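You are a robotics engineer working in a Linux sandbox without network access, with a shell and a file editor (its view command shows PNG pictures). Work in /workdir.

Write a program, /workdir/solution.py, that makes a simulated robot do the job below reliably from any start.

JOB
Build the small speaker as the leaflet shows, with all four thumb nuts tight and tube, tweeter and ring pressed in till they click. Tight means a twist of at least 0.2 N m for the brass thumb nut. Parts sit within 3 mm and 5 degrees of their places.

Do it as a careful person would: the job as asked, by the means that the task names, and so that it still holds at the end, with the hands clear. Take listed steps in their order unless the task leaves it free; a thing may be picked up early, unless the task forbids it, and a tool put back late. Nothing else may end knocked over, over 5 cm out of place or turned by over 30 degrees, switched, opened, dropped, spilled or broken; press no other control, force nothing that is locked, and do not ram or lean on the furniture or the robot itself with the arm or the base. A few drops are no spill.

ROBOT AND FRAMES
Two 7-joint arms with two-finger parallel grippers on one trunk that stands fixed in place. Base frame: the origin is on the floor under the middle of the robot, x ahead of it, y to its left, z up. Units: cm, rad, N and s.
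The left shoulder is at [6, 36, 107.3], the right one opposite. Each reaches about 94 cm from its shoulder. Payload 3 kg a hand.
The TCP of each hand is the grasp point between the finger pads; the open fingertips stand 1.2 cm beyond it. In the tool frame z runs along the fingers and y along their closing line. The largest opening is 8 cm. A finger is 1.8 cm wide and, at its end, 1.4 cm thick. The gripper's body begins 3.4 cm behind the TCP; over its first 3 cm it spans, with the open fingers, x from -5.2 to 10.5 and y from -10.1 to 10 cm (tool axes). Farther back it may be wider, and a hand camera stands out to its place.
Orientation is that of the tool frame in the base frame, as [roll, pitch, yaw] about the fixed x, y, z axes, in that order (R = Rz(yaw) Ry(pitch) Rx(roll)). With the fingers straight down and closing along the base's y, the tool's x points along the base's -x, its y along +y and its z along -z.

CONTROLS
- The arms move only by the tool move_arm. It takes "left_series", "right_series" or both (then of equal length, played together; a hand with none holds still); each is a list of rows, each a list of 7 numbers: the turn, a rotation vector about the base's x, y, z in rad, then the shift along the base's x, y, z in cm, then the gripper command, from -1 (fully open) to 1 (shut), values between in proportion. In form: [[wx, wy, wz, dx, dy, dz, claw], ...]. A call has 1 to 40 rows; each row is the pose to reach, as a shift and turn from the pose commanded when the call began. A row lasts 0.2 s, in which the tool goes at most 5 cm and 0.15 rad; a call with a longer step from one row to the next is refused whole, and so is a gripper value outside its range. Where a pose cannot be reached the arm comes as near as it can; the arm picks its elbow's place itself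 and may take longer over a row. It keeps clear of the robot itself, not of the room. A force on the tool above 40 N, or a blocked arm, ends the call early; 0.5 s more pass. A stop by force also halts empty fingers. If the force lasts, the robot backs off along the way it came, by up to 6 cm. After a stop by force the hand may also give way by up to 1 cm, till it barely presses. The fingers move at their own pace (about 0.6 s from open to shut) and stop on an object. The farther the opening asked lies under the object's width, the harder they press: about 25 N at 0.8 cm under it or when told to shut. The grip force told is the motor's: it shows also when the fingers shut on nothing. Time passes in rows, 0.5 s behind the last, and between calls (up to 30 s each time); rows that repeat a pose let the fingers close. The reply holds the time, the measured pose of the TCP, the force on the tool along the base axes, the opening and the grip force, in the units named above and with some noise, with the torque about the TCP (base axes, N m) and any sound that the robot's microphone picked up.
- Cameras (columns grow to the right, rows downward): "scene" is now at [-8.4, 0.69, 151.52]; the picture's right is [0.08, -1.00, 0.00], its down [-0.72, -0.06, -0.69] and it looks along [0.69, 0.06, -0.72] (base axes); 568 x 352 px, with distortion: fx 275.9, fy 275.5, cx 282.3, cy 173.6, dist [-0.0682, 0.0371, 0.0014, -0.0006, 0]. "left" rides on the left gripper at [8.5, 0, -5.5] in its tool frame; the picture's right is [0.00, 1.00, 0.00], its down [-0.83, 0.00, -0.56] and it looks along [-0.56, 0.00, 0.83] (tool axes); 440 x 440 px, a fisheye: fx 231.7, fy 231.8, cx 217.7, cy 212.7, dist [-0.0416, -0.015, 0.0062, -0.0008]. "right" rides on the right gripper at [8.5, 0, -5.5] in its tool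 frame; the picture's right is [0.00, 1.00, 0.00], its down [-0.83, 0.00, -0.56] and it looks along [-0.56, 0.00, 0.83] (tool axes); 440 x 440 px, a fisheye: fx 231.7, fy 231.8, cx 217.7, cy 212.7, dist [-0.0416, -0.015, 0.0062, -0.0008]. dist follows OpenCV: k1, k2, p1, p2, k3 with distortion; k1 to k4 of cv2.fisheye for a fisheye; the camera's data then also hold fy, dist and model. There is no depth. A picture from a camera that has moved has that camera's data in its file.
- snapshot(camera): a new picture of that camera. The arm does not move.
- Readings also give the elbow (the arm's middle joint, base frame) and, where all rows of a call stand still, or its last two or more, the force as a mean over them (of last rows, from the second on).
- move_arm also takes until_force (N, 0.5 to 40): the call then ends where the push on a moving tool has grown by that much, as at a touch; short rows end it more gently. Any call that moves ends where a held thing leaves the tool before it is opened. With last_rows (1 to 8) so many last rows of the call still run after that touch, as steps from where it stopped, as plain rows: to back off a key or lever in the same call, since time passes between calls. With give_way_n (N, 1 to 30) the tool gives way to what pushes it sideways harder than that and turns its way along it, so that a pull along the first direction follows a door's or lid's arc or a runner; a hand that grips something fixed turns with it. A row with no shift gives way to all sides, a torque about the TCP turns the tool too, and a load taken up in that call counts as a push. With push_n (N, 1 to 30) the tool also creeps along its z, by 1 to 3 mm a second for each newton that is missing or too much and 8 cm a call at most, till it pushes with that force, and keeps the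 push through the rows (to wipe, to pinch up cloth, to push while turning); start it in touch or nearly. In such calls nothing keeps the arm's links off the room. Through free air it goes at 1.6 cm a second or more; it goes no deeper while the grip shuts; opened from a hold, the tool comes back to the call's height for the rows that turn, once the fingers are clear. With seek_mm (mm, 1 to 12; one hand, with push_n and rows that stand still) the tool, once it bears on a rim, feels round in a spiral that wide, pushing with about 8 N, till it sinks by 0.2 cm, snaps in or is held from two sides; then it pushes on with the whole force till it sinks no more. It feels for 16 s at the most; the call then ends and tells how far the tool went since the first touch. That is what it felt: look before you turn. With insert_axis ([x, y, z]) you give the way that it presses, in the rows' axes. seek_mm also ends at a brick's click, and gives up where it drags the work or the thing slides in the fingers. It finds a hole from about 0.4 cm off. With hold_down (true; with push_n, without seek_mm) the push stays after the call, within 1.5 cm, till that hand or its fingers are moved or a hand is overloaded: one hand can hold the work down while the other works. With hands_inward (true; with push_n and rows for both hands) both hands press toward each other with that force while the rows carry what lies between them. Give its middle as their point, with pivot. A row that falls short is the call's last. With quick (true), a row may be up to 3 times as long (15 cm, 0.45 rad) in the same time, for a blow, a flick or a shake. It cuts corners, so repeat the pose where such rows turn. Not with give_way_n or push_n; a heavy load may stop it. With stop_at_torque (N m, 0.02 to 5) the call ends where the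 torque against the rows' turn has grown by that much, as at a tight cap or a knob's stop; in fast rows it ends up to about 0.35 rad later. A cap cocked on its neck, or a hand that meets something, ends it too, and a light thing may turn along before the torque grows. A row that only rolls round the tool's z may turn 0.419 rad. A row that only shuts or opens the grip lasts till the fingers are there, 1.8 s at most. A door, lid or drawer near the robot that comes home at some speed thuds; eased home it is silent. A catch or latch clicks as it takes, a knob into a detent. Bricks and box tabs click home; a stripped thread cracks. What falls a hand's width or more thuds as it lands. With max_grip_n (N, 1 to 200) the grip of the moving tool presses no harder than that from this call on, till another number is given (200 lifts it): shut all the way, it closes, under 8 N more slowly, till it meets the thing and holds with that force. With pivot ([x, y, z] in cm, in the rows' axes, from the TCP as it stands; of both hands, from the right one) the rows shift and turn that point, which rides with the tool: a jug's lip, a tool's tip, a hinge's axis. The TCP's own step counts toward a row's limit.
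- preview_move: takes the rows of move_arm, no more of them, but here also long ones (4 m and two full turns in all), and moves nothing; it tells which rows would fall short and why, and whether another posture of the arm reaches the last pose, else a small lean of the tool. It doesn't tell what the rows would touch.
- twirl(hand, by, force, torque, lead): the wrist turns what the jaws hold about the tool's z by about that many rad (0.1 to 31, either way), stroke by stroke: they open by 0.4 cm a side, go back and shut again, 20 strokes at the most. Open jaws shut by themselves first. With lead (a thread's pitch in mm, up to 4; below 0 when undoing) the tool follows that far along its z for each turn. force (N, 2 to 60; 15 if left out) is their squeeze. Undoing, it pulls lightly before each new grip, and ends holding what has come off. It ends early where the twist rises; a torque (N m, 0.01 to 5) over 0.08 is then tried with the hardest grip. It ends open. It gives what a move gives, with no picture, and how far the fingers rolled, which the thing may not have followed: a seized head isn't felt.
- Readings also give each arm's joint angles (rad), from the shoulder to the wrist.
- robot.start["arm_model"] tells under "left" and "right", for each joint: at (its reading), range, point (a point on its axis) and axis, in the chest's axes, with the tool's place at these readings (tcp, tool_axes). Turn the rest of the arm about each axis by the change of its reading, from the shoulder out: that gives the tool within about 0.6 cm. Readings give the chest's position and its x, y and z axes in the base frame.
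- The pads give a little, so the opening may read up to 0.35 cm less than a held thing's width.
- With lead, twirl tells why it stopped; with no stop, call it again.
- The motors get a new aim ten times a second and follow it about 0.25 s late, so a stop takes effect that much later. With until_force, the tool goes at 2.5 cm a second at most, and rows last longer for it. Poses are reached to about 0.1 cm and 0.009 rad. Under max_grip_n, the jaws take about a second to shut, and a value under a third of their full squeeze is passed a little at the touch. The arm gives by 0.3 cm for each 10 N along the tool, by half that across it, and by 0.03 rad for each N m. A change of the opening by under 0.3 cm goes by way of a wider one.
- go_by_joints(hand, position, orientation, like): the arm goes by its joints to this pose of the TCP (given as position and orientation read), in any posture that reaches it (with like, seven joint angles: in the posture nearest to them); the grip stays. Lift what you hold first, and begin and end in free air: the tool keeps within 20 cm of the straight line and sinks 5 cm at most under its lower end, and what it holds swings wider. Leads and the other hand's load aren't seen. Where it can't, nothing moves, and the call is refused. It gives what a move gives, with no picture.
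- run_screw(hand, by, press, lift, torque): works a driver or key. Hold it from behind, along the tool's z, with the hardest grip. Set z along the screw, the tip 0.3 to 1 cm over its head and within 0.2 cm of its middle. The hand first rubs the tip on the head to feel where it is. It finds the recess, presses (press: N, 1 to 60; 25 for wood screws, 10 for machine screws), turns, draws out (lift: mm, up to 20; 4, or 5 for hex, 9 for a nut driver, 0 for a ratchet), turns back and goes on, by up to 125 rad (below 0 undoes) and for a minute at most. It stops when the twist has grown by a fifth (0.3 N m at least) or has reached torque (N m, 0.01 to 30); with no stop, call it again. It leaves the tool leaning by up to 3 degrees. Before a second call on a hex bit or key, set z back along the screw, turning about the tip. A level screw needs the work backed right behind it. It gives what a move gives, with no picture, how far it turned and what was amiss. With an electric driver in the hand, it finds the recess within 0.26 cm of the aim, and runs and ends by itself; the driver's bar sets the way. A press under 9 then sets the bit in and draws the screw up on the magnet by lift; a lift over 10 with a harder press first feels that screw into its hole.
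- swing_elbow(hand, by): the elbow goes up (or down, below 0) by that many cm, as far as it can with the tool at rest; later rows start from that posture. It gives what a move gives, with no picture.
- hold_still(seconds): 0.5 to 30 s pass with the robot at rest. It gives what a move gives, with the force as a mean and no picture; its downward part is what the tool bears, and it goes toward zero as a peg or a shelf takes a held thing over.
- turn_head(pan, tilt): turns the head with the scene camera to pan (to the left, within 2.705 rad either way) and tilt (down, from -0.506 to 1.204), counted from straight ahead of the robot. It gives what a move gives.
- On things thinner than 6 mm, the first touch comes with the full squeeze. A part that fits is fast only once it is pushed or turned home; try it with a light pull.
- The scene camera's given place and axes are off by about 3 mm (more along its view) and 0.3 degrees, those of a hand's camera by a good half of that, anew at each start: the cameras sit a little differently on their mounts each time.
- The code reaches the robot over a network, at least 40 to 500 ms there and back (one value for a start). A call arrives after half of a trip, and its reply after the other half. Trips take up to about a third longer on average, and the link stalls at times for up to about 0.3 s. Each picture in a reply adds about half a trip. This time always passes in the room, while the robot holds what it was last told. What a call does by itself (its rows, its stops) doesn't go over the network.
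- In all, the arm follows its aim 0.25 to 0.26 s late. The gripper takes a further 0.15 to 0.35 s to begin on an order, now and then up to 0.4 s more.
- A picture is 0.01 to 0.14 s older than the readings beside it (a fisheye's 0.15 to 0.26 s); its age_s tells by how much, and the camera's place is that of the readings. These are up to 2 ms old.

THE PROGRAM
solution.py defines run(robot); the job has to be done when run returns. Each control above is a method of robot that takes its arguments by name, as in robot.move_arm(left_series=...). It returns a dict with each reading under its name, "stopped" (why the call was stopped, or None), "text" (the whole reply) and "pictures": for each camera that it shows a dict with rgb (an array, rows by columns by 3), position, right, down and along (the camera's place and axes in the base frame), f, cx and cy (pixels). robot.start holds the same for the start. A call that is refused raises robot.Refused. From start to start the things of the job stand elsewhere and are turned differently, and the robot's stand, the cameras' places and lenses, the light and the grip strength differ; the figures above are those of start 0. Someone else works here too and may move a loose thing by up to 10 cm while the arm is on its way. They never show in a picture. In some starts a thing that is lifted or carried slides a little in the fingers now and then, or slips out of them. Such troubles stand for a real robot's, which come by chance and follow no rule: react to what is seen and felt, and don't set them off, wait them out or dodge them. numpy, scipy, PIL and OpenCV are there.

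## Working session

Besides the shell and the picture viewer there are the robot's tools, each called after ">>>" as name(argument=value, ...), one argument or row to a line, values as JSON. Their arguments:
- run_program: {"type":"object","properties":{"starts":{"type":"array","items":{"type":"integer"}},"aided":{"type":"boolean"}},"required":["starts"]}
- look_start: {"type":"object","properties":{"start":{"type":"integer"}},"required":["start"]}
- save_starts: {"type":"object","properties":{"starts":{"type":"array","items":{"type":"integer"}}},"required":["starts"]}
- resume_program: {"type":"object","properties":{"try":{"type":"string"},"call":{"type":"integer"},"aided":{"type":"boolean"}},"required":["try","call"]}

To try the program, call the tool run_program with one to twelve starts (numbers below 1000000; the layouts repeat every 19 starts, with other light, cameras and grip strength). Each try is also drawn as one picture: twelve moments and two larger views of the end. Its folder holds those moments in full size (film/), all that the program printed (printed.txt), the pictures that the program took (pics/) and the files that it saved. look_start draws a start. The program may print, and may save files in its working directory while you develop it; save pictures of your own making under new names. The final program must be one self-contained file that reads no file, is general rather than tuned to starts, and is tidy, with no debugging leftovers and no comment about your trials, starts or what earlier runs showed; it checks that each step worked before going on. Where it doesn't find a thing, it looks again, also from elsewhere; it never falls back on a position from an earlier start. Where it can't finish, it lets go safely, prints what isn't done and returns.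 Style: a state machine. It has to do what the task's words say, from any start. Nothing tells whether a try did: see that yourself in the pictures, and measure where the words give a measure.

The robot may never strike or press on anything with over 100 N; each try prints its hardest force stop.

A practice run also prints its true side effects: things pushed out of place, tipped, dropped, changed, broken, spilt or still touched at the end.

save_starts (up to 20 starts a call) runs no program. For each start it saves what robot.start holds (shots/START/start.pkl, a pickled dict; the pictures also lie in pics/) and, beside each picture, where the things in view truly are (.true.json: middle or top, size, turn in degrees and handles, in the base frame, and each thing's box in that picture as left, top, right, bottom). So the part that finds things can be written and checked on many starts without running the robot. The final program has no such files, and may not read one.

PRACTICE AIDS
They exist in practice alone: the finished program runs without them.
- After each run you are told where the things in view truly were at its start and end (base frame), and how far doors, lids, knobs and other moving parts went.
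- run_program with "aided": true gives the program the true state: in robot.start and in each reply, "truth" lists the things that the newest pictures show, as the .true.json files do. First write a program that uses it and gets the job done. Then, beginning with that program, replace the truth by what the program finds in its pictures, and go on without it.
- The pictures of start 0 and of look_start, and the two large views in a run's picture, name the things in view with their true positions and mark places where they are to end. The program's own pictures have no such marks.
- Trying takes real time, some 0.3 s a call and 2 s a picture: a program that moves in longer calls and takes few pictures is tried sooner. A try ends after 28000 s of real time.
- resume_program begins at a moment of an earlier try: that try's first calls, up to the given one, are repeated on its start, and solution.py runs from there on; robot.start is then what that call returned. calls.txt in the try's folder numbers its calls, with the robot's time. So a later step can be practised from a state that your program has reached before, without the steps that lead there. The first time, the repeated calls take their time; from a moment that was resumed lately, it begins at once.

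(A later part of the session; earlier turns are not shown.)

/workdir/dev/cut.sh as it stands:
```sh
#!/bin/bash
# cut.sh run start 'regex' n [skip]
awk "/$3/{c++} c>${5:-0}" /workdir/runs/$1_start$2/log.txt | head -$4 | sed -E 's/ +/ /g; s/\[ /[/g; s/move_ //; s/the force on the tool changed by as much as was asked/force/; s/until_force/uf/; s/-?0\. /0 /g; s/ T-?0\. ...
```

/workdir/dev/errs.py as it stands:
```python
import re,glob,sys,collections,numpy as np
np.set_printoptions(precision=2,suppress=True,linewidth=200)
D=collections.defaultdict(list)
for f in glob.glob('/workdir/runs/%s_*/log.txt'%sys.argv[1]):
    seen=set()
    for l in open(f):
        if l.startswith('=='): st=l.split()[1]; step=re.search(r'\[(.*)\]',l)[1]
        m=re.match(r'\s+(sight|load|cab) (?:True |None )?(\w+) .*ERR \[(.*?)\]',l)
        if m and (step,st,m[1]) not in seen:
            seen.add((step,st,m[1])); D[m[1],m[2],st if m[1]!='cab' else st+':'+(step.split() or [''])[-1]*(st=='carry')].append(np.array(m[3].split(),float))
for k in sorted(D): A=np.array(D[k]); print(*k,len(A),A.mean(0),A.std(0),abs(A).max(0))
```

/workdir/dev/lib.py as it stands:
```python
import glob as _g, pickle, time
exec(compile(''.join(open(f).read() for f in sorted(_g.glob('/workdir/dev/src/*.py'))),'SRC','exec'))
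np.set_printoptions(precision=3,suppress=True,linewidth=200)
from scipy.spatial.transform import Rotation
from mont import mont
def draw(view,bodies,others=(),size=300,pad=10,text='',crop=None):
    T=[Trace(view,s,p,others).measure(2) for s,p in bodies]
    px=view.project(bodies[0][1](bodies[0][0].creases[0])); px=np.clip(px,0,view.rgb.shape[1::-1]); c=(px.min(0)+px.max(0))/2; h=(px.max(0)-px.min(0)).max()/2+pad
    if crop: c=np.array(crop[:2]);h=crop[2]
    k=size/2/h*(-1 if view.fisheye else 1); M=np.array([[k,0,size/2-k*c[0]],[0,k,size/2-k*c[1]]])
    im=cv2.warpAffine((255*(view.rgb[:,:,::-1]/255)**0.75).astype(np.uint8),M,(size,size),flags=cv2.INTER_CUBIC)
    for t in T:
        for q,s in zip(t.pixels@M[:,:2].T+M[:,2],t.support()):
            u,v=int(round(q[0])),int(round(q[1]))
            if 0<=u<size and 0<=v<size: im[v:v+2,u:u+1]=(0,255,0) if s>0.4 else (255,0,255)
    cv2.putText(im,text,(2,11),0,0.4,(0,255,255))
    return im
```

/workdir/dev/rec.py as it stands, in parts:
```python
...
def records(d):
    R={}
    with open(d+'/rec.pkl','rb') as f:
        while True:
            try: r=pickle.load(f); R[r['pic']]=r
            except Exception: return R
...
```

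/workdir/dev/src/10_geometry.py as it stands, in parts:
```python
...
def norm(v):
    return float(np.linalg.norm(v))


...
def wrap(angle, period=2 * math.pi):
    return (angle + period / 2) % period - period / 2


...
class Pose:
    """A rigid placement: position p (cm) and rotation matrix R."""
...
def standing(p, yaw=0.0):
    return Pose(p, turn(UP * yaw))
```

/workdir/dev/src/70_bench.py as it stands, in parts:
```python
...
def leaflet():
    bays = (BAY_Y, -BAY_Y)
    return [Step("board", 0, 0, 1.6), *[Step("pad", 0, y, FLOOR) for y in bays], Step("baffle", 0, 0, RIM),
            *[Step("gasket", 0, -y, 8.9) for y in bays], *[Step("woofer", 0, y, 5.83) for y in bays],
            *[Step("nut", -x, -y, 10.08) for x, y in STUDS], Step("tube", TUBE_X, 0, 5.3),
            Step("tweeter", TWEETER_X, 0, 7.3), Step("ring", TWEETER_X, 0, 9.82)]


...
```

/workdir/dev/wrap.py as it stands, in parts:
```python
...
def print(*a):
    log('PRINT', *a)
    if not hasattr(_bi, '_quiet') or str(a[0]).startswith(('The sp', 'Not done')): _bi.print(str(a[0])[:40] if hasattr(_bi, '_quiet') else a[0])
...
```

```bash
cd /workdir/dev; cat > fin.py <<'E'
"""last true offsets of all parts from their places"""
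from rec import *
import glob,sys
for d in sorted(glob.glob('/workdir/runs/%s_*'%sys.argv[1])):
    last={}
    for pic,r in records(d).items():
        T=r['truth'] or []; c=[t for t in T if 'cabinet' in t['name']]
        if not c: continue
        for k,(s,done) in enumerate(zip(leaflet(),r['done'])):
            if not done: continue
            yaw=Pose(*r['cabinet']).yaw; yt=math.radians(c[0]['yaw']+90); yaw=np.clip(yaw,yt-0.009,yt+0.009)
            P=standing(np.array(c[0]['centre'])-[0,0,5.5],yaw)@s.place; m=P(s.kind.solid.middle)
            t=[t for t in T if s.kind.name in t['name'].split() and norm(t['centre']-m)<2]
            if t: last[k]=(s.kind.name,norm(t[0]['centre']-m),max(t[0]['tilt']%180,0 if s.kind.round else abs(wrap(t[0]['yaw']-c[0]['yaw'],180))))
    print(d[-7:],' '.join('%.2f/%d'%v[1:] for v in last.values() if v[0]=='pad'),'| others max %s %.2f/%d'%max((v for v in last.values() if v[0]!='pad'),key=lambda v:max(v[1]/.3,v[2]/5),default=('',0,0)))
E
python fin.py 031; python fin.py 026; python errs.py 031 | awk '{print}' | grep -E "sight|cab|carry" | cut -c1-110
```

```text
start42 0.13/1 0.12/0 | others max tube 0.14/0
start44 0.07/0 0.11/1 | others max tweeter 0.20/0
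start46 0.11/1 0.12/1 | others max tweeter 0.17/0
start47 0.11/1 0.12/1 | others max tweeter 0.14/0
start49 0.13/0 0.13/0 | others max gasket 0.16/0
start50 0.12/0 0.06/0 | others max woofer 0.12/0
start51 0.20/0 0.11/0 | others max nut 0.12/0
start52 0.13/1 0.04/0 | others max tweeter 0.22/0
start53 0.11/0 0.13/1 | others max gasket 0.13/0
start56 0.10/0 0.04/2 | others max woofer 0.15/0
start57 0.06/0 0.12/0 | others max board 0.14/0
start58 0.22/0 0.11/0 | others max woofer 0.11/0
start21 0.11/1 0.11/1 | others max tube 0.18/0
start22 0.08/0 0.17/0 | others max woofer 0.20/0
start24 0.14/0 0.08/1 | others max tweeter 0.19/0
start25 0.15/0 0.14/0 | others max nut 0.11/0
start26 0.14/0 0.10/0 | others max baffle 0.15/0
start28  | others max  0.00/0
start29 0.12/0 0.06/0 | others max tweeter 0.15/0
start31  | others max  0.00/0
start32 0.11/0 0.17/0 | others max tweeter 0.20/0
start35 0.04/0 0.10/0 | others max woofer 0.15/0
start36 0.14/1 0.16/1 | others max woofer 0.10/0
start39 0.09/1 0.13/0 | others max baffle 0.15/1
cab False check: 1 [0.03 0.02 0.04] [0. 0. 0.] [0.03 0.02 0.04]
cab False search: 2 [-0.04  0.04  0.02] [0.03 0.04 0.01] [0.07 0.08 0.03]
cab cabinet carry:baffle 12 [0.01 0.   0.01] [0.04 0.04 0.03] [0.08 0.08 0.07]
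cab cabinet carry:board 12 [0.03 0.03 0.01] [0.04 0.06 0.03] [0.12 0.15 0.07]
cab cabinet carry:gasket 24 [0.02 0.02 0.01] [0.07 0.06 0.03] [0.16 0.18 0.07]
cab cabinet carry:nut 44 [0.01 0.05 0.01] [0.06 0.09 0.03] [0.17 0.21 0.07]
cab cabinet carry:pad 24 [0.01 0.04 0.01] [0.05 0.04 0.03] [0.1  0.13 0.07]
cab cabinet carry:ring 11 [0.01 0.06 0.01] [0.05 0.08 0.03] [0.1  0.17 0.07]
cab cabinet carry:tube 11 [0.02 0.07 0.01] [0.06 0.06 0.03] [0.13 0.13 0.07]
cab cabinet carry:tweeter 11 [0.01 0.06 0.01] [0.06 0.07 0.03] [0.1  0.15 0.07]
cab cabinet carry:woofer 22 [0.02 0.01 0.01] [0.07 0.08 0.03] [0.13 0.17 0.07]
cab cabinet check: 170 [0.01 0.03 0.01] [0.06 0.07 0.03] [0.16 0.2  0.07]
cab cabinet review_cabinet: 8 [-0.02 -0.03  0.  ] [0.06 0.09 0.03] [0.1  0.17 0.07]
cab cabinet search: 34 [0.   0.02 0.02] [0.07 0.07 0.03] [0.12 0.19 0.07]
cab cabinet slide_cabinet: 45 [0.   0.02 0.01] [0.08 0.08 0.04] [0.16 0.18 0.07]
cab cabinet survey: 12 [ 0.02 -0.01 -0.  ] [0.04 0.04 0.04] [0.1  0.08 0.11]
load baffle carry 12 [-0.01  0.01  0.01] [0.04 0.06 0.07] [0.08 0.11 0.14]
load board carry 12 [ 0.06  0.03 -0.02] [0.05 0.04 0.04] [0.15 0.08 0.11]
load gasket carry 24 [ 0.04  0.02 -0.02] [0.03 0.04 0.07] [0.1  0.1  0.18]
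load nut carry 44 [ 0.01 -0.01 -0.01] [0.07 0.05 0.07] [0.32 0.18 0.2 ]
load pad carry 24 [ 0.02  0.01 -0.04] [0.14 0.03 0.22] [0.66 0.08 1.06]
load ring carry 11 [ 0.07  0.04 -0.08] [0.08 0.04 0.08] [0.2  0.12 0.23]
load tube carry 11 [ 0.05  0.02 -0.01] [0.03 0.04 0.05] [0.1  0.07 0.09]
load tweeter carry 11 [0.07 0.01 0.01] [0.03 0.03 0.06] [0.1  0.05 0.13]
load woofer carry 22 [0.05 0.04 0.01] [0.05 0.03 0.05] [0.14 0.1  0.1 ]
sight baffle locate 12 [-0.01  0.    0.05] [0.05 0.04 0.03] [0.09 0.08 0.11]
sight board check 5 [0.02 0.02 0.02] [0.05 0.04 0.05] [0.09 0.08 0.08]
sight board locate 12 [-0.01  0.02  0.02] [0.04 0.05 0.05] [0.08 0.12 0.11]
sight gasket locate 22 [-0.    0.    0.07] [0.04 0.03 0.04] [0.1  0.07 0.16]
sight nut locate 44 [-0.02  0.02 -0.01] [0.05 0.05 0.05] [0.13 0.13 0.19]
sight pad locate 24 [-0.02  0.01  0.04] [0.04 0.04 0.04] [0.09 0.08 0.11]
sight ring locate 11 [-0.01  0.02  0.  ] [0.05 0.03 0.05] [0.08 0.07 0.08]
sight tube locate 11 [-0.01  0.03  0.03] [0.04 0.04 0.05] [0.06 0.12 0.09]
sight tweeter locate 11 [ 0.04 -0.    0.05] [0.04 0.04 0.04] [0.1  0.09 0.11]
sight woofer locate 25 [0.04 0.01 0.02] [0.05 0.04 0.03] [0.12 0.11 0.07]
```

```bash
cd /workdir/dev; grep -H "load pad" ../runs/031*/log.txt | sed -E 's/ +/ /g; s/.*start//; s/.log.txt: load pad .*ERR//' | awk '{print}' | grep -E "0\.[2-9][0-9]? .*tilt|1\.[0-9]+ ?\] tilt" ; for s in 42 46 50; do W=150 ./cut.sh 031 $s '== lay_in' 120 | awk '/baffle/{exit} 1' | grep -E "sight|nudge|load pad"; echo; done
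```

```text
49 [ 0.66 -0.02 -1.06] tilt 0 dyaw -0 held [-1.35 0. 3.61] [ 0.57 -0. -0.82]
49 [ 0.66 -0.02 -1.06] tilt 0 dyaw -0 held [-1.35 -0. 3.62] [ 0.57 -0. -0.82]
== nudge_pad [left pad] t151 cpu23
 sight True pad [65.02 -19.22 73.86] yaw4 tilt0.0 ERR [0.02 -0.02 0.1 ] tilt 0 dyaw 0
 load pad [76.58 -6.13 83.37] yaw-0 tilt0.2 ERR [-0.02 -0.03 0.11] tilt 0 dyaw -0 held [0.28 0.01 2.83] [0 0 -1.]

 sight True pad [55.62 -22.08 73.88] yaw3 tilt2.7 ERR [-0.04 0.01 0.11] tilt 0 dyaw 1
 load pad [73.37 -10.68 83.35] yaw1 tilt2.5 ERR [0.02 0.01 0.09] tilt 3 dyaw -0 held [0.02 0 2.89] [-0.04 0 -1. ]
== nudge_pad [right pad] t222 cpu38

== nudge_pad [left pad] t164 cpu16
 sight True pad [75.54 -16.37 73.77] yaw1 tilt0.0 ERR [-0.06 0.03 0.01] tilt 0 dyaw 0
 load pad [75.67 -16.47 75.87] yaw1 tilt0.8 ERR [-0.04 -0.05 0 ] tilt 0 dyaw 0 held [0.48 0.01 2.64] [-0.15 0 -0.99]
 sight True pad [70.33 -28.07 73.77] yaw-90 tilt0.0 ERR [0.03 0.03 0.01] tilt 0 dyaw -0
 load pad [77.07 -4.77 83.24] yaw180 tilt0.2 ERR [-0.03 0.03 -0.12] tilt 0 dyaw -0 held [0.09 -0.01 2.88] [0 0 -1.]
```

```bash
cd /workdir/dev; W=175 ./cut.sh 031 49 'FORCED pad' 100 | grep -E "sight|grasp|load|part|== (pick|set|carry|lay)|STOP| 1\.\] ->" | head -32
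```

```text
 part pad [63.9 10.49 73.82] yaw132 tilt2.5
 grasp left [63.77 10.52 76.72] lean,yaw -0.01 -0.04 -0.84 open 5.6 direct True cost 1.74 pad SHIFT [-3.51 -1.99 0 ] BLOCK []
 81 t172 r[1][0 0 0 0 0 0 1.] -> [65.81 -7.78 81.76] F[-0.2 0 -0.4] T0.09 gap1.18/28 j7 -0.83 
 grasp left [63.77 10.52 76.72] lean,yaw -0.01 -0.04 -0.84 open 5.6 direct True cost 1.69 pad SHIFT [-0.5 -1. 0 ] BLOCK []
 90 t185 r[1][0 0 0 0 0 0 1.] -> [62.2 -9.63 81.76] F[-1.7 0.9 1.3] T0.06 gap1.17/28 j7 -0.81 
 grasp left [63.77 10.52 76.72] lean,yaw -0.01 -0.04 -0.84 open 6.6 direct True cost 0.64 pad
 sight True pad [63.85 10.45 73.81] yaw132 tilt0.0 ERR [-0.05 -0.05 0.05] tilt 0 dyaw -0
 grasp left [63.85 10.45 76.71] lean,yaw -0.0 -0.0 -0.84 open 6.6 direct True cost 0.44 pad
== pick [left pad] t204 cpu25
 103 t210 l[1][0 0 0 0 0 0 1.] -> [63.88 10.47 76.67] F[-0.2 0.3 -0.5] gap4.72/28 j7 -0.10 
== carry [left pad] t211 cpu25
 load pad [68.57 -1.91 82.53] yaw-179 tilt35.0 ERR [0.66 -0.02 -1.06] tilt 0 dyaw -0 held [-1.35 0 3.61] [0.57 0 -0.82]
== set_down [left pad] t216 cpu25
 load pad [68.57 -1.91 82.53] yaw-179 tilt35.0 ERR [0.66 -0.02 -1.06] tilt 0 dyaw -0 held [-1.35 0 3.62] [0.57 0 -0.82]
 110 t223 l[7][0 0 0 -0.01 0 -2.01 1. ] uf=3 -> [61.04 21.74 77.81] F[0.7 -0.3 -0.1] gap4.72/27 j7 0.29 STOP stopped in row 7 (left hand): force; the commanded pose now lies o
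 grasp left [60.06 21.73 76.71] lean,yaw -0.0 0.0 0.0 open 6.6 direct True cost 0.08 pad
 sight True pad [58.65 21.73 73.81] yaw0 tilt0.0 ERR [-0.05 0.03 0.05] tilt 0 dyaw 0
 grasp left [58.65 21.73 76.71] lean,yaw 0.0 -0.0 0.0 open 6.6 direct True cost -0.12 pad
== pick [left pad] t234 cpu28
 119 t241 l[1][0 0 0 0 0 0 1.] -> [58.58 21.65 76.69] F[0.2 0 -0.1] gap4.71/28 j7 0.48 
== carry [left pad] t242 cpu28
 load pad [67.42 -1.77 83.31] yaw1 tilt0.3 ERR [0.01 0.04 -0.05] tilt 1 dyaw -0 held [-0.17 0.02 2.84] [0 0 -1.]
== lay_in [left pad] t249 cpu28
```

```bash
cd /workdir; ls dev dev/src; cat dev/build.py; cat dev/fakes.sh; wc -l dev/src/*.py
```

```text
dev:
a.py
b.py
build.py
cal.pkl
cal.py
cam.py
collect.py
cut.sh
data.py
e.py
ed.py
errs.py
fake.py
fakes.sh
fin.py
fp.pkl
lib.py
mk.sh
mont.py
moves.py
parts.py
rec.py
rr.sh
src
src_021
src_026
t.py
t_bend.py
t_cab.py
t_cab2.py
t_close.py
t_dbg.py
t_far.py
t_in.py
t_nut.py
t_nut2.py
t_nut3.py
t_pad.py
t_pad2.py
t_pad3.py
t_pad4.py
t_plan.py
t_prev.py
t_right.py
t_survey.py
t_tube.py
t_w.py
tab.py
tr.sh
wrap.py
x1.py
x2.py
x3.py
x4.py
x5.py
x6.py
x7.py
x8.py
xA.py
xB.py
xC.py
x_base.py
xlib.py

dev/src:
10_geometry.py
20_solids.py
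30_views.py
40_fit.py
50_search.py
60_arms.py
70_bench.py
75_plans.py
80_job.py
import glob,sys
s=''.join(open(f).read() for f in sorted(glob.glob('/workdir/dev/src/*.py')))
if 'dev' in sys.argv: s+=open('/workdir/dev/wrap.py').read()+'_bi._quiet=1\n'+('_DROP=%s\n'%sys.argv[2] if sys.argv[2:] else '')
compile(s,'solution','exec'); open('/workdir/solution.py','w').write(s); print(len(s.split('\n')),'lines')
#!/bin/bash
# fakes.sh "starts" [opts]
export OMP_NUM_THREADS=1 OPENBLAS_NUM_THREADS=1; cd /workdir/dev; S=$1; shift
echo $S | tr ' ' '\n' | xargs -P2 -I{} sh -c "timeout 700 python fake.py {} $* > /tmp/fake/out{}.txt 2>&1"
for i in $S; do tail -n +2 /tmp/fake/out$i.txt | uniq -c | cut -c6-130 | sed 's/^ 1 //' | tr '\n' ';'; echo " slides $(grep -c '== slide' /tmp/fake/$i/log.txt) setdowns $(grep -A3 '== set_down' /tmp/fake/$i/log.txt | grep -o 'load [a-z]*' | cut -c6- | tr '\n' ' ')"; done
   104 dev/src/10_geometry.py
   189 dev/src/20_solids.py
   168 dev/src/30_views.py
   150 dev/src/40_fit.py
   182 dev/src/50_search.py
   178 dev/src/60_arms.py
   221 dev/src/70_bench.py
   322 dev/src/75_plans.py
   604 dev/src/80_job.py
  2118 total
```

```bash
cd /workdir; dev/fakes.sh "0 13"; python dev/build.py; cat dev/src/10_geometry.py dev/src/20_solids.py
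```

```text
The speaker is built.;t 929 calls 475 pics 94 cpu 62 mem 253;0 warn [] loose []; slides 3 setdowns nut tube 
The speaker is built.;t 971 calls 497 pics 98 cpu 74 mem 252;13 warn [] loose []; slides 2 setdowns nut nut nut tweeter 
2119 lines
import contextlib
import itertools
import math

import cv2
import numpy as np

cv2.setNumThreads(1)

# ---------------------------------------------------------------- geometry

EX, EY, UP = np.eye(3)
DOWN = np.diag([-1.0, 1.0, -1.0])
QUARTER = math.pi / 2


def turn(vector):
    return cv2.Rodrigues(np.asarray(vector, float))[0]


def turn_of(matrix):
    return cv2.Rodrigues(np.ascontiguousarray(matrix))[0].ravel()


def norm(v):
    return float(np.linalg.norm(v))


def unit(v):
    return v / (np.linalg.norm(v, axis=-1, keepdims=True) + 1e-12)


def flat(v):
    return np.array([v[0], v[1], 0.0])


def wrap(angle, period=2 * math.pi):
    return (angle + period / 2) % period - period / 2


def swing(a, b):
    """The shortest rotation vector that takes direction a to direction b."""
    axis = np.cross(a, b)
    return unit(axis) * math.atan2(norm(axis), a @ b)


class Pose:
    """A rigid placement: position p (cm) and rotation matrix R."""

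    def __init__(self, p=(0, 0, 0), R=None):
        self.p = np.array(p, float)
        self.R = np.eye(3) if R is None else R

    def __matmul__(self, other):
        return Pose(self.p + self.R @ other.p, self.R @ other.R)

    def __call__(self, points):
        return np.asarray(points, float) @ self.R.T + self.p

    def local(self, points):
        return (np.asarray(points, float) - self.p) @ self.R

    def inverse(self):
        return Pose(-self.p @ self.R, self.R.T)

    def shifted(self, by):
        return Pose(self.p + by, self.R)

    def turned(self, by):
        return Pose(self.p, turn(by) @ self.R)

    def at_height(self, z):
        return Pose([self.p[0], self.p[1], z], self.R)

    def levelled(self):
        return self.turned(swing(self.axis, UP))

    def angle_to(self, other):
        return math.acos(min(1.0, max(-1.0, (np.sum(self.R * other.R) - 1) / 2)))

    def distance_to(self, other):
        """Shift and turn in one measure, in which 0.1 rad counts as 1 cm."""
        return math.hypot(norm(self.p - other.p), 10 * self.angle_to(other))

    def toward(self, other, share):
        return Pose(self.p + (other.p - self.p) * share, turn(turn_of(other.R @ self.R.T) * share) @ self.R)

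    @property
    def axis(self):
        return self.R[:, 2]

    @property
    def yaw(self):
        return math.atan2(self.R[1, 0], self.R[0, 0])

    @property
    def tilt(self):
        return math.acos(min(1.0, max(-1.0, self.R[2, 2])))


def standing(p, yaw=0.0):
    return Pose(p, turn(UP * yaw))


# ---------------------------------------------------------------- shapes of the things

(AIR, WOOD, STEEL, WHITE, BLACK, BLUE, RED, TEAL, BRASS, ORANGE, GREY, OCHRE, YELLOW, COPPER,
 FELT, PINE) = range(16)


def block(stuff, half_x, half_y, z0, z1, x=0.0, y=0.0):
    return 0, stuff, x, y, z0, z1, half_x, half_y


def cone(stuff, r0, r1, z0, z1, x=0.0, y=0.0):
    return 1, stuff, x, y, z0, z1, r0, r1


def curve(stuff, r0, r1, z0, z1):
    """A cone that stands for a rounded surface: its rims are no edges."""
    return 2, stuff, 0.0, 0.0, z0, z1, r0, r1


def rod(stuff, r, z0, z1, x=0.0, y=0.0):
    return cone(stuff, r, r, z0, z1, x, y)


class Solid:
    """A body of upright blocks and cones. Later shapes override earlier ones; AIR cuts away.

    Its edges are looked for at every step, with this gamma; a low one suits a thing that lies in the shade."""

    def __init__(self, *shapes, step=0.25, rounding=0.0, faintness=1.0, gamma=2.2):
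        self.shapes = shapes
        self.step = step
        self.rounding = rounding
        self.faintness = faintness
        self.gamma = gamma
        kind, stuff, self.x, self.y, self.z0, self.z1, self.a, self.b = np.array(shapes, float).T
        self.round = kind > 0
        self.stuff = np.append(AIR, stuff).astype(int)
        self.slope = (self.b - self.a) / (self.z1 - self.z0)
        full = stuff != AIR
        wide = np.maximum(self.a, self.b)
        half = np.c_[np.where(self.round, wide, self.a), np.where(self.round, wide, self.b)]
        self.low = np.c_[np.c_[self.x, self.y] - half, self.z0][full].min(0)
        self.high = np.c_[np.c_[self.x, self.y] + half, self.z1][full].max(0)
        self.middle = (self.low + self.high) / 2
        self.radius = norm(self.high - self.middle)
        self._creases = None

    def shape_at(self, points):
        """Number (from 1) of the last shape that holds each point."""
        x, y, z = (points[..., i, None] for i in range(3))
        x, y = x - self.x, y - self.y
        inside = np.where(self.round, np.hypot(x, y) < self.a + self.slope * (z - self.z0),
                          (abs(x) < self.a) & (abs(y) < self.b)) & (z >= self.z0) & (z < self.z1)
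        return (inside * np.arange(1, len(self.x) + 1, dtype=np.uint8)).max(-1)

    def stuff_at(self, points):
        return self.stuff[self.shape_at(points)]

    def cast(self, eye, rays):
        """Depth and stuff of the first hit of each ray (inf and AIR for a miss)."""
        dx, dy, dz = (np.where(abs(c) < 1e-9, 1e-9, c)[:, None] for c in rays.T)
        ox, oy = eye[0] - self.x, eye[1] - self.y

        def slab(low, high, d):
            return np.minimum(low / d, high / d), np.maximum(low / d, high / d)

        x0, x1 = slab(-self.a - ox, self.a - ox, dx)
        y0, y1 = slab(-self.b - oy, self.b - oy, dy)
        z0, z1 = slab(self.z0 - eye[2], self.z1 - eye[2], dz)
        r, dr = self.a + self.slope * (eye[2] - self.z0), self.slope * dz
        qa = dx * dx + dy * dy - dr * dr
        qb = ox * dx + oy * dy - r * dr
        root = np.sqrt(np.maximum(qb * qb - qa * (ox * ox + oy * oy - r * r), 0))
        c0, c1 = slab(-qb - root, -qb + root, qa)
        c0, c1 = (np.where(qa > 0, c0, np.where(dr > 0, c1, -1e9)),
                  np.where(qa > 0, c1, np.where(dr > 0, 1e9, c0)))
        enter = np.maximum(z0, np.where(self.round, c0, np.maximum(x0, y0)))
        leave = np.minimum(z1, np.where(self.round, c1, np.minimum(x1, y1)))
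        marks = np.c_[enter, leave].astype(np.float32) + 1e-3
        found = np.zeros(marks.shape, np.uint8)
        for k, stuff in enumerate(self.stuff[1:]):
            found[(marks > enter[:, k, None]) & (marks < leave[:, k, None])] = stuff
        marks[(found == AIR) | (marks < 0)] = np.inf
        first = (np.arange(len(rays)), marks.argmin(1))
        return marks[first], np.where(np.isfinite(marks[first]), found[first], AIR)

    def _spaced(self, length, least=2):
        n = max(least, round(length / self.step))
        return (np.arange(n) + 0.5) / n

    @property
    def creases(self):
        """Points on the sharp edges, with their tangents and the directions toward the air."""
        if self._creases is None:
            points, tangents = [], []
            for kind, _, x, y, z0, z1, a, b in self.shapes:
                if kind:
                    for r, z in ((a, z0), (b, z1)) if kind == 1 else ():
                        t = self._spaced(2 * math.pi * r, 12) * 2 * math.pi
                        points.append(np.c_[x + r * np.cos(t), y + r * np.sin(t), z + 0 * t])
                        tangents.append(np.c_[-np.sin(t), np.cos(t), 0 * t])
                    continue
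                half = np.array([a, b, (z1 - z0) / 2])
                for k, s, t in itertools.product(range(3), (-1, 1), (-1, 1)):
                    run = self._spaced(2 * half[k]) * 2 - 1
                    points.append(np.roll(np.c_[run, s + 0 * run, t + 0 * run], k, 1) * half + [x, y, (z0 + z1) / 2])
                    tangents.append(np.tile(np.eye(3)[k], (len(run), 1)))
            points, tangents = np.vstack(points), np.vstack(tangents)
            once = np.unique(points.round(3), axis=0, return_index=True)[1]
            points, tangents = points[once], tangents[once]
            u = unit(np.cross(tangents, np.where(abs(tangents[:, 2:]) > 0.5, EX, UP)))
            t = (np.arange(24)[:, None, None] + 0.5) * math.pi / 12
            around = np.cos(t) * u + np.sin(t) * np.cross(tangents, u)
            stuff = self.stuff_at(points + 0.01 * around)
            air = stuff == AIR
            mixed = stuff.max(0) != np.where(air, 99, stuff).min(0)
            sharp = (air.sum(0) > 0) & (air.sum(0) < 24) & (mixed | (abs(air.sum(0) - 12) > 2))
            self._creases = points[sharp], tangents[sharp], unit((around * air[..., None]).sum(0))[sharp]
        return self._creases

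    def outlines(self, eye):
        """As creases, with the lines added where the cones' sides turn away from the eye."""
        parts = [self.creases]
        for (kind, stuff, x, y, z0, z1, a, b), slope in zip(self.shapes, self.slope):
            share = (a + slope * (eye[2] - z0)) / (math.hypot(eye[0] - x, eye[1] - y) + 1e-9)
            if not kind or stuff == AIR or abs(share) >= 1:
                continue
            run = self._spaced(z1 - z0, 1)[:, None]
            for side in (-1, 1):
                t = math.atan2(eye[1] - y, eye[0] - x) + side * math.acos(share)
                out = np.array([math.cos(t), math.sin(t), 0])
                line = (b - a) * out + (z1 - z0) * UP
                parts.append(([x, y, z0] + a * out + run * line, 0 * run + line / norm(line), 0 * run + out))
        return [np.vstack(column) for column in zip(*parts)]


STUD_X, BAY_Y, PEG_Y = 4.1, 8.5, 2.4
TUBE_X, TWEETER_X = -2.9, 2.37
FLOOR, RIM, STUD_TOP = 1.2, 8.0, 11.0
STUDS = [(x * STUD_X, y * BAY_Y) for y in (1, -1) for x in (1, -1)]

CABINET = Solid(
    block(WOOD, 6.25, 14, 0, RIM), block(AIR, 5.05, 12.8, FLOOR, RIM),
    *[block(WOOD, 0.875, 1.0, FLOOR, RIM, math.copysign(4.175, x), y) for x, y in STUDS],
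    *[rod(STEEL, 0.3, RIM, STUD_TOP, x, y) for x, y in STUDS],
    *[rod(BLACK, 0.5, FLOOR, 1.6, 0, y) for y in (PEG_Y, -PEG_Y)],
    *[rod(STEEL, 0.2, 1.6, 2.3, 0, y) for y in (PEG_Y, -PEG_Y)], step=0.6, rounding=0.1)
MAT = Solid(
    block(FELT, 17.6, 38.0, -0.8, 0), *[block(WOOD, 5.65, 0.5, 0, 0.7, -10.2, y) for y in (4.2, -4.2)],
    *[block(WOOD, 0.35, 2.0, 0, 0.7, x, y) for x in (5.15, 11.45) for y in (32.5, -32.5)], step=1.2)
BAFFLE = Solid(
    block(WHITE, 6.25, 14, 0, 0.9), rod(AIR, 1.52, 0, 0.9, TWEETER_X), rod(AIR, 1.33, 0, 0.9, TUBE_X),
    *[rod(AIR, 2.37, 0, 0.9, 0, y) for y in (BAY_Y, -BAY_Y)],
    *[rod(AIR, 0.35, 0, 0.9, x, y) for x, y in STUDS], step=0.4)
BOARD = Solid(
    block(OCHRE, 2.9, 3.0, 0, 0.14), *[rod(AIR, 0.24, 0, 0.14, 0, y) for y in (PEG_Y, -PEG_Y)],
    *[block(YELLOW, 0.45, 1.25, 0.14, 0.96, x) for x in (2.2, -2.2)],
    rod(BLACK, 1.3, 0.14, 0.3), rod(COPPER, 1.2, 0.3, 1.7), rod(BLACK, 1.3, 1.7, 1.83))
PAD = Solid(block(BLUE, 2.85, 2.38, 0, 2.47), step=0.3, rounding=0.27, gamma=1.2)
GASKET = Solid(
    block(RED, 5.2, 2.89, 0, 0.25), rod(AIR, 2.39, 0, 0.25), *[rod(AIR, 0.36, 0, 0.25, x) for x in (STUD_X, -STUD_X)],
    step=0.3)
WOOFER = Solid(
    rod(STEEL, 2.0, 0, 1.8), curve(BLACK, 1.7, 2.25, 1.8, 3.4), block(BLACK, 5.2, 2.9, 3.4, 4.2),
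    curve(BLACK, 2.55, 2.3, 4.2, 4.42), curve(TEAL, 0.8, 2.08, 3.0, 4.2), cone(AIR, 0.7, 2.03, 3.15, 4.2),
    curve(AIR, 2.03, 2.25, 4.2, 4.42), curve(BLACK, 0.7, 0.3, 3.15, 3.5),
    *[rod(AIR, 0.36, 3.4, 4.2, x) for x in (STUD_X, -STUD_X)], step=0.3)
NUT = Solid(rod(BRASS, 0.75, 0, 0.35), rod(BRASS, 1.2, 0.35, 1.38), rod(AIR, 0.3, 0, 1.38), step=0.15)
TUBE = Solid(
    rod(GREY, 1.27, 0, 3.6), rod(GREY, 1.79, 3.6, 4.47), rod(AIR, 1.02, 0, 3.8), curve(AIR, 1.02, 1.5, 3.8, 4.47),
    step=0.2, faintness=2.5)
TWEETER = Solid(
    rod(STEEL, 1.45, 0, 1.6), rod(BLACK, 2.3, 1.6, 2.45), rod(BLACK, 1.22, 2.45, 3.15),
    cone(STEEL, 1.03, 0.99, 3.15, 3.21), curve(STEEL, 0.99, 0.7, 3.21, 3.52), curve(STEEL, 0.7, 0.1, 3.52, 3.7),
    step=0.2)
RING = Solid(rod(ORANGE, 2.24, 0, 1.28), rod(AIR, 1.32, 0, 0.65), curve(AIR, 1.32, 2.15, 0.65, 1.28), step=0.2)


def hand_blocks(gap):
    """The hand at this opening as blocks in the tool frame: fingers first, then body, camera and wrist."""
    finger = [(0.9, 0.0, 1.4, -0.7, 1.2), (1.0, 0.7, 1.95, -1.5, -0.7), (1.05, 1.2, 2.5, -2.3, -1.5),
              (1.05, 0.8, 2.6, -3.4, -2.3)]
    return [block(BLACK, hx, (y1 - y0) / 2, z0, z1, 0, side * (gap + y0 + y1) / 2)
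            for hx, y0, y1, z0, z1 in finger for side in (1, -1)] + [
        block(WHITE, 1.7, 10.1, -4.0, -3.4), block(WHITE, 2.7, 10.2, -10.0, -3.9),
        block(BLACK, 1.4, 1.8, -8.3, -4.5, -3.8), block(BLACK, 1.7, 1.5, -8.6, -4.9, 9.3),
        block(BLACK, 2.7, 0.8, -10.0, -7.0, 5.3), block(WHITE, 5.0, 5.0, -24.0, -10.0)]
```

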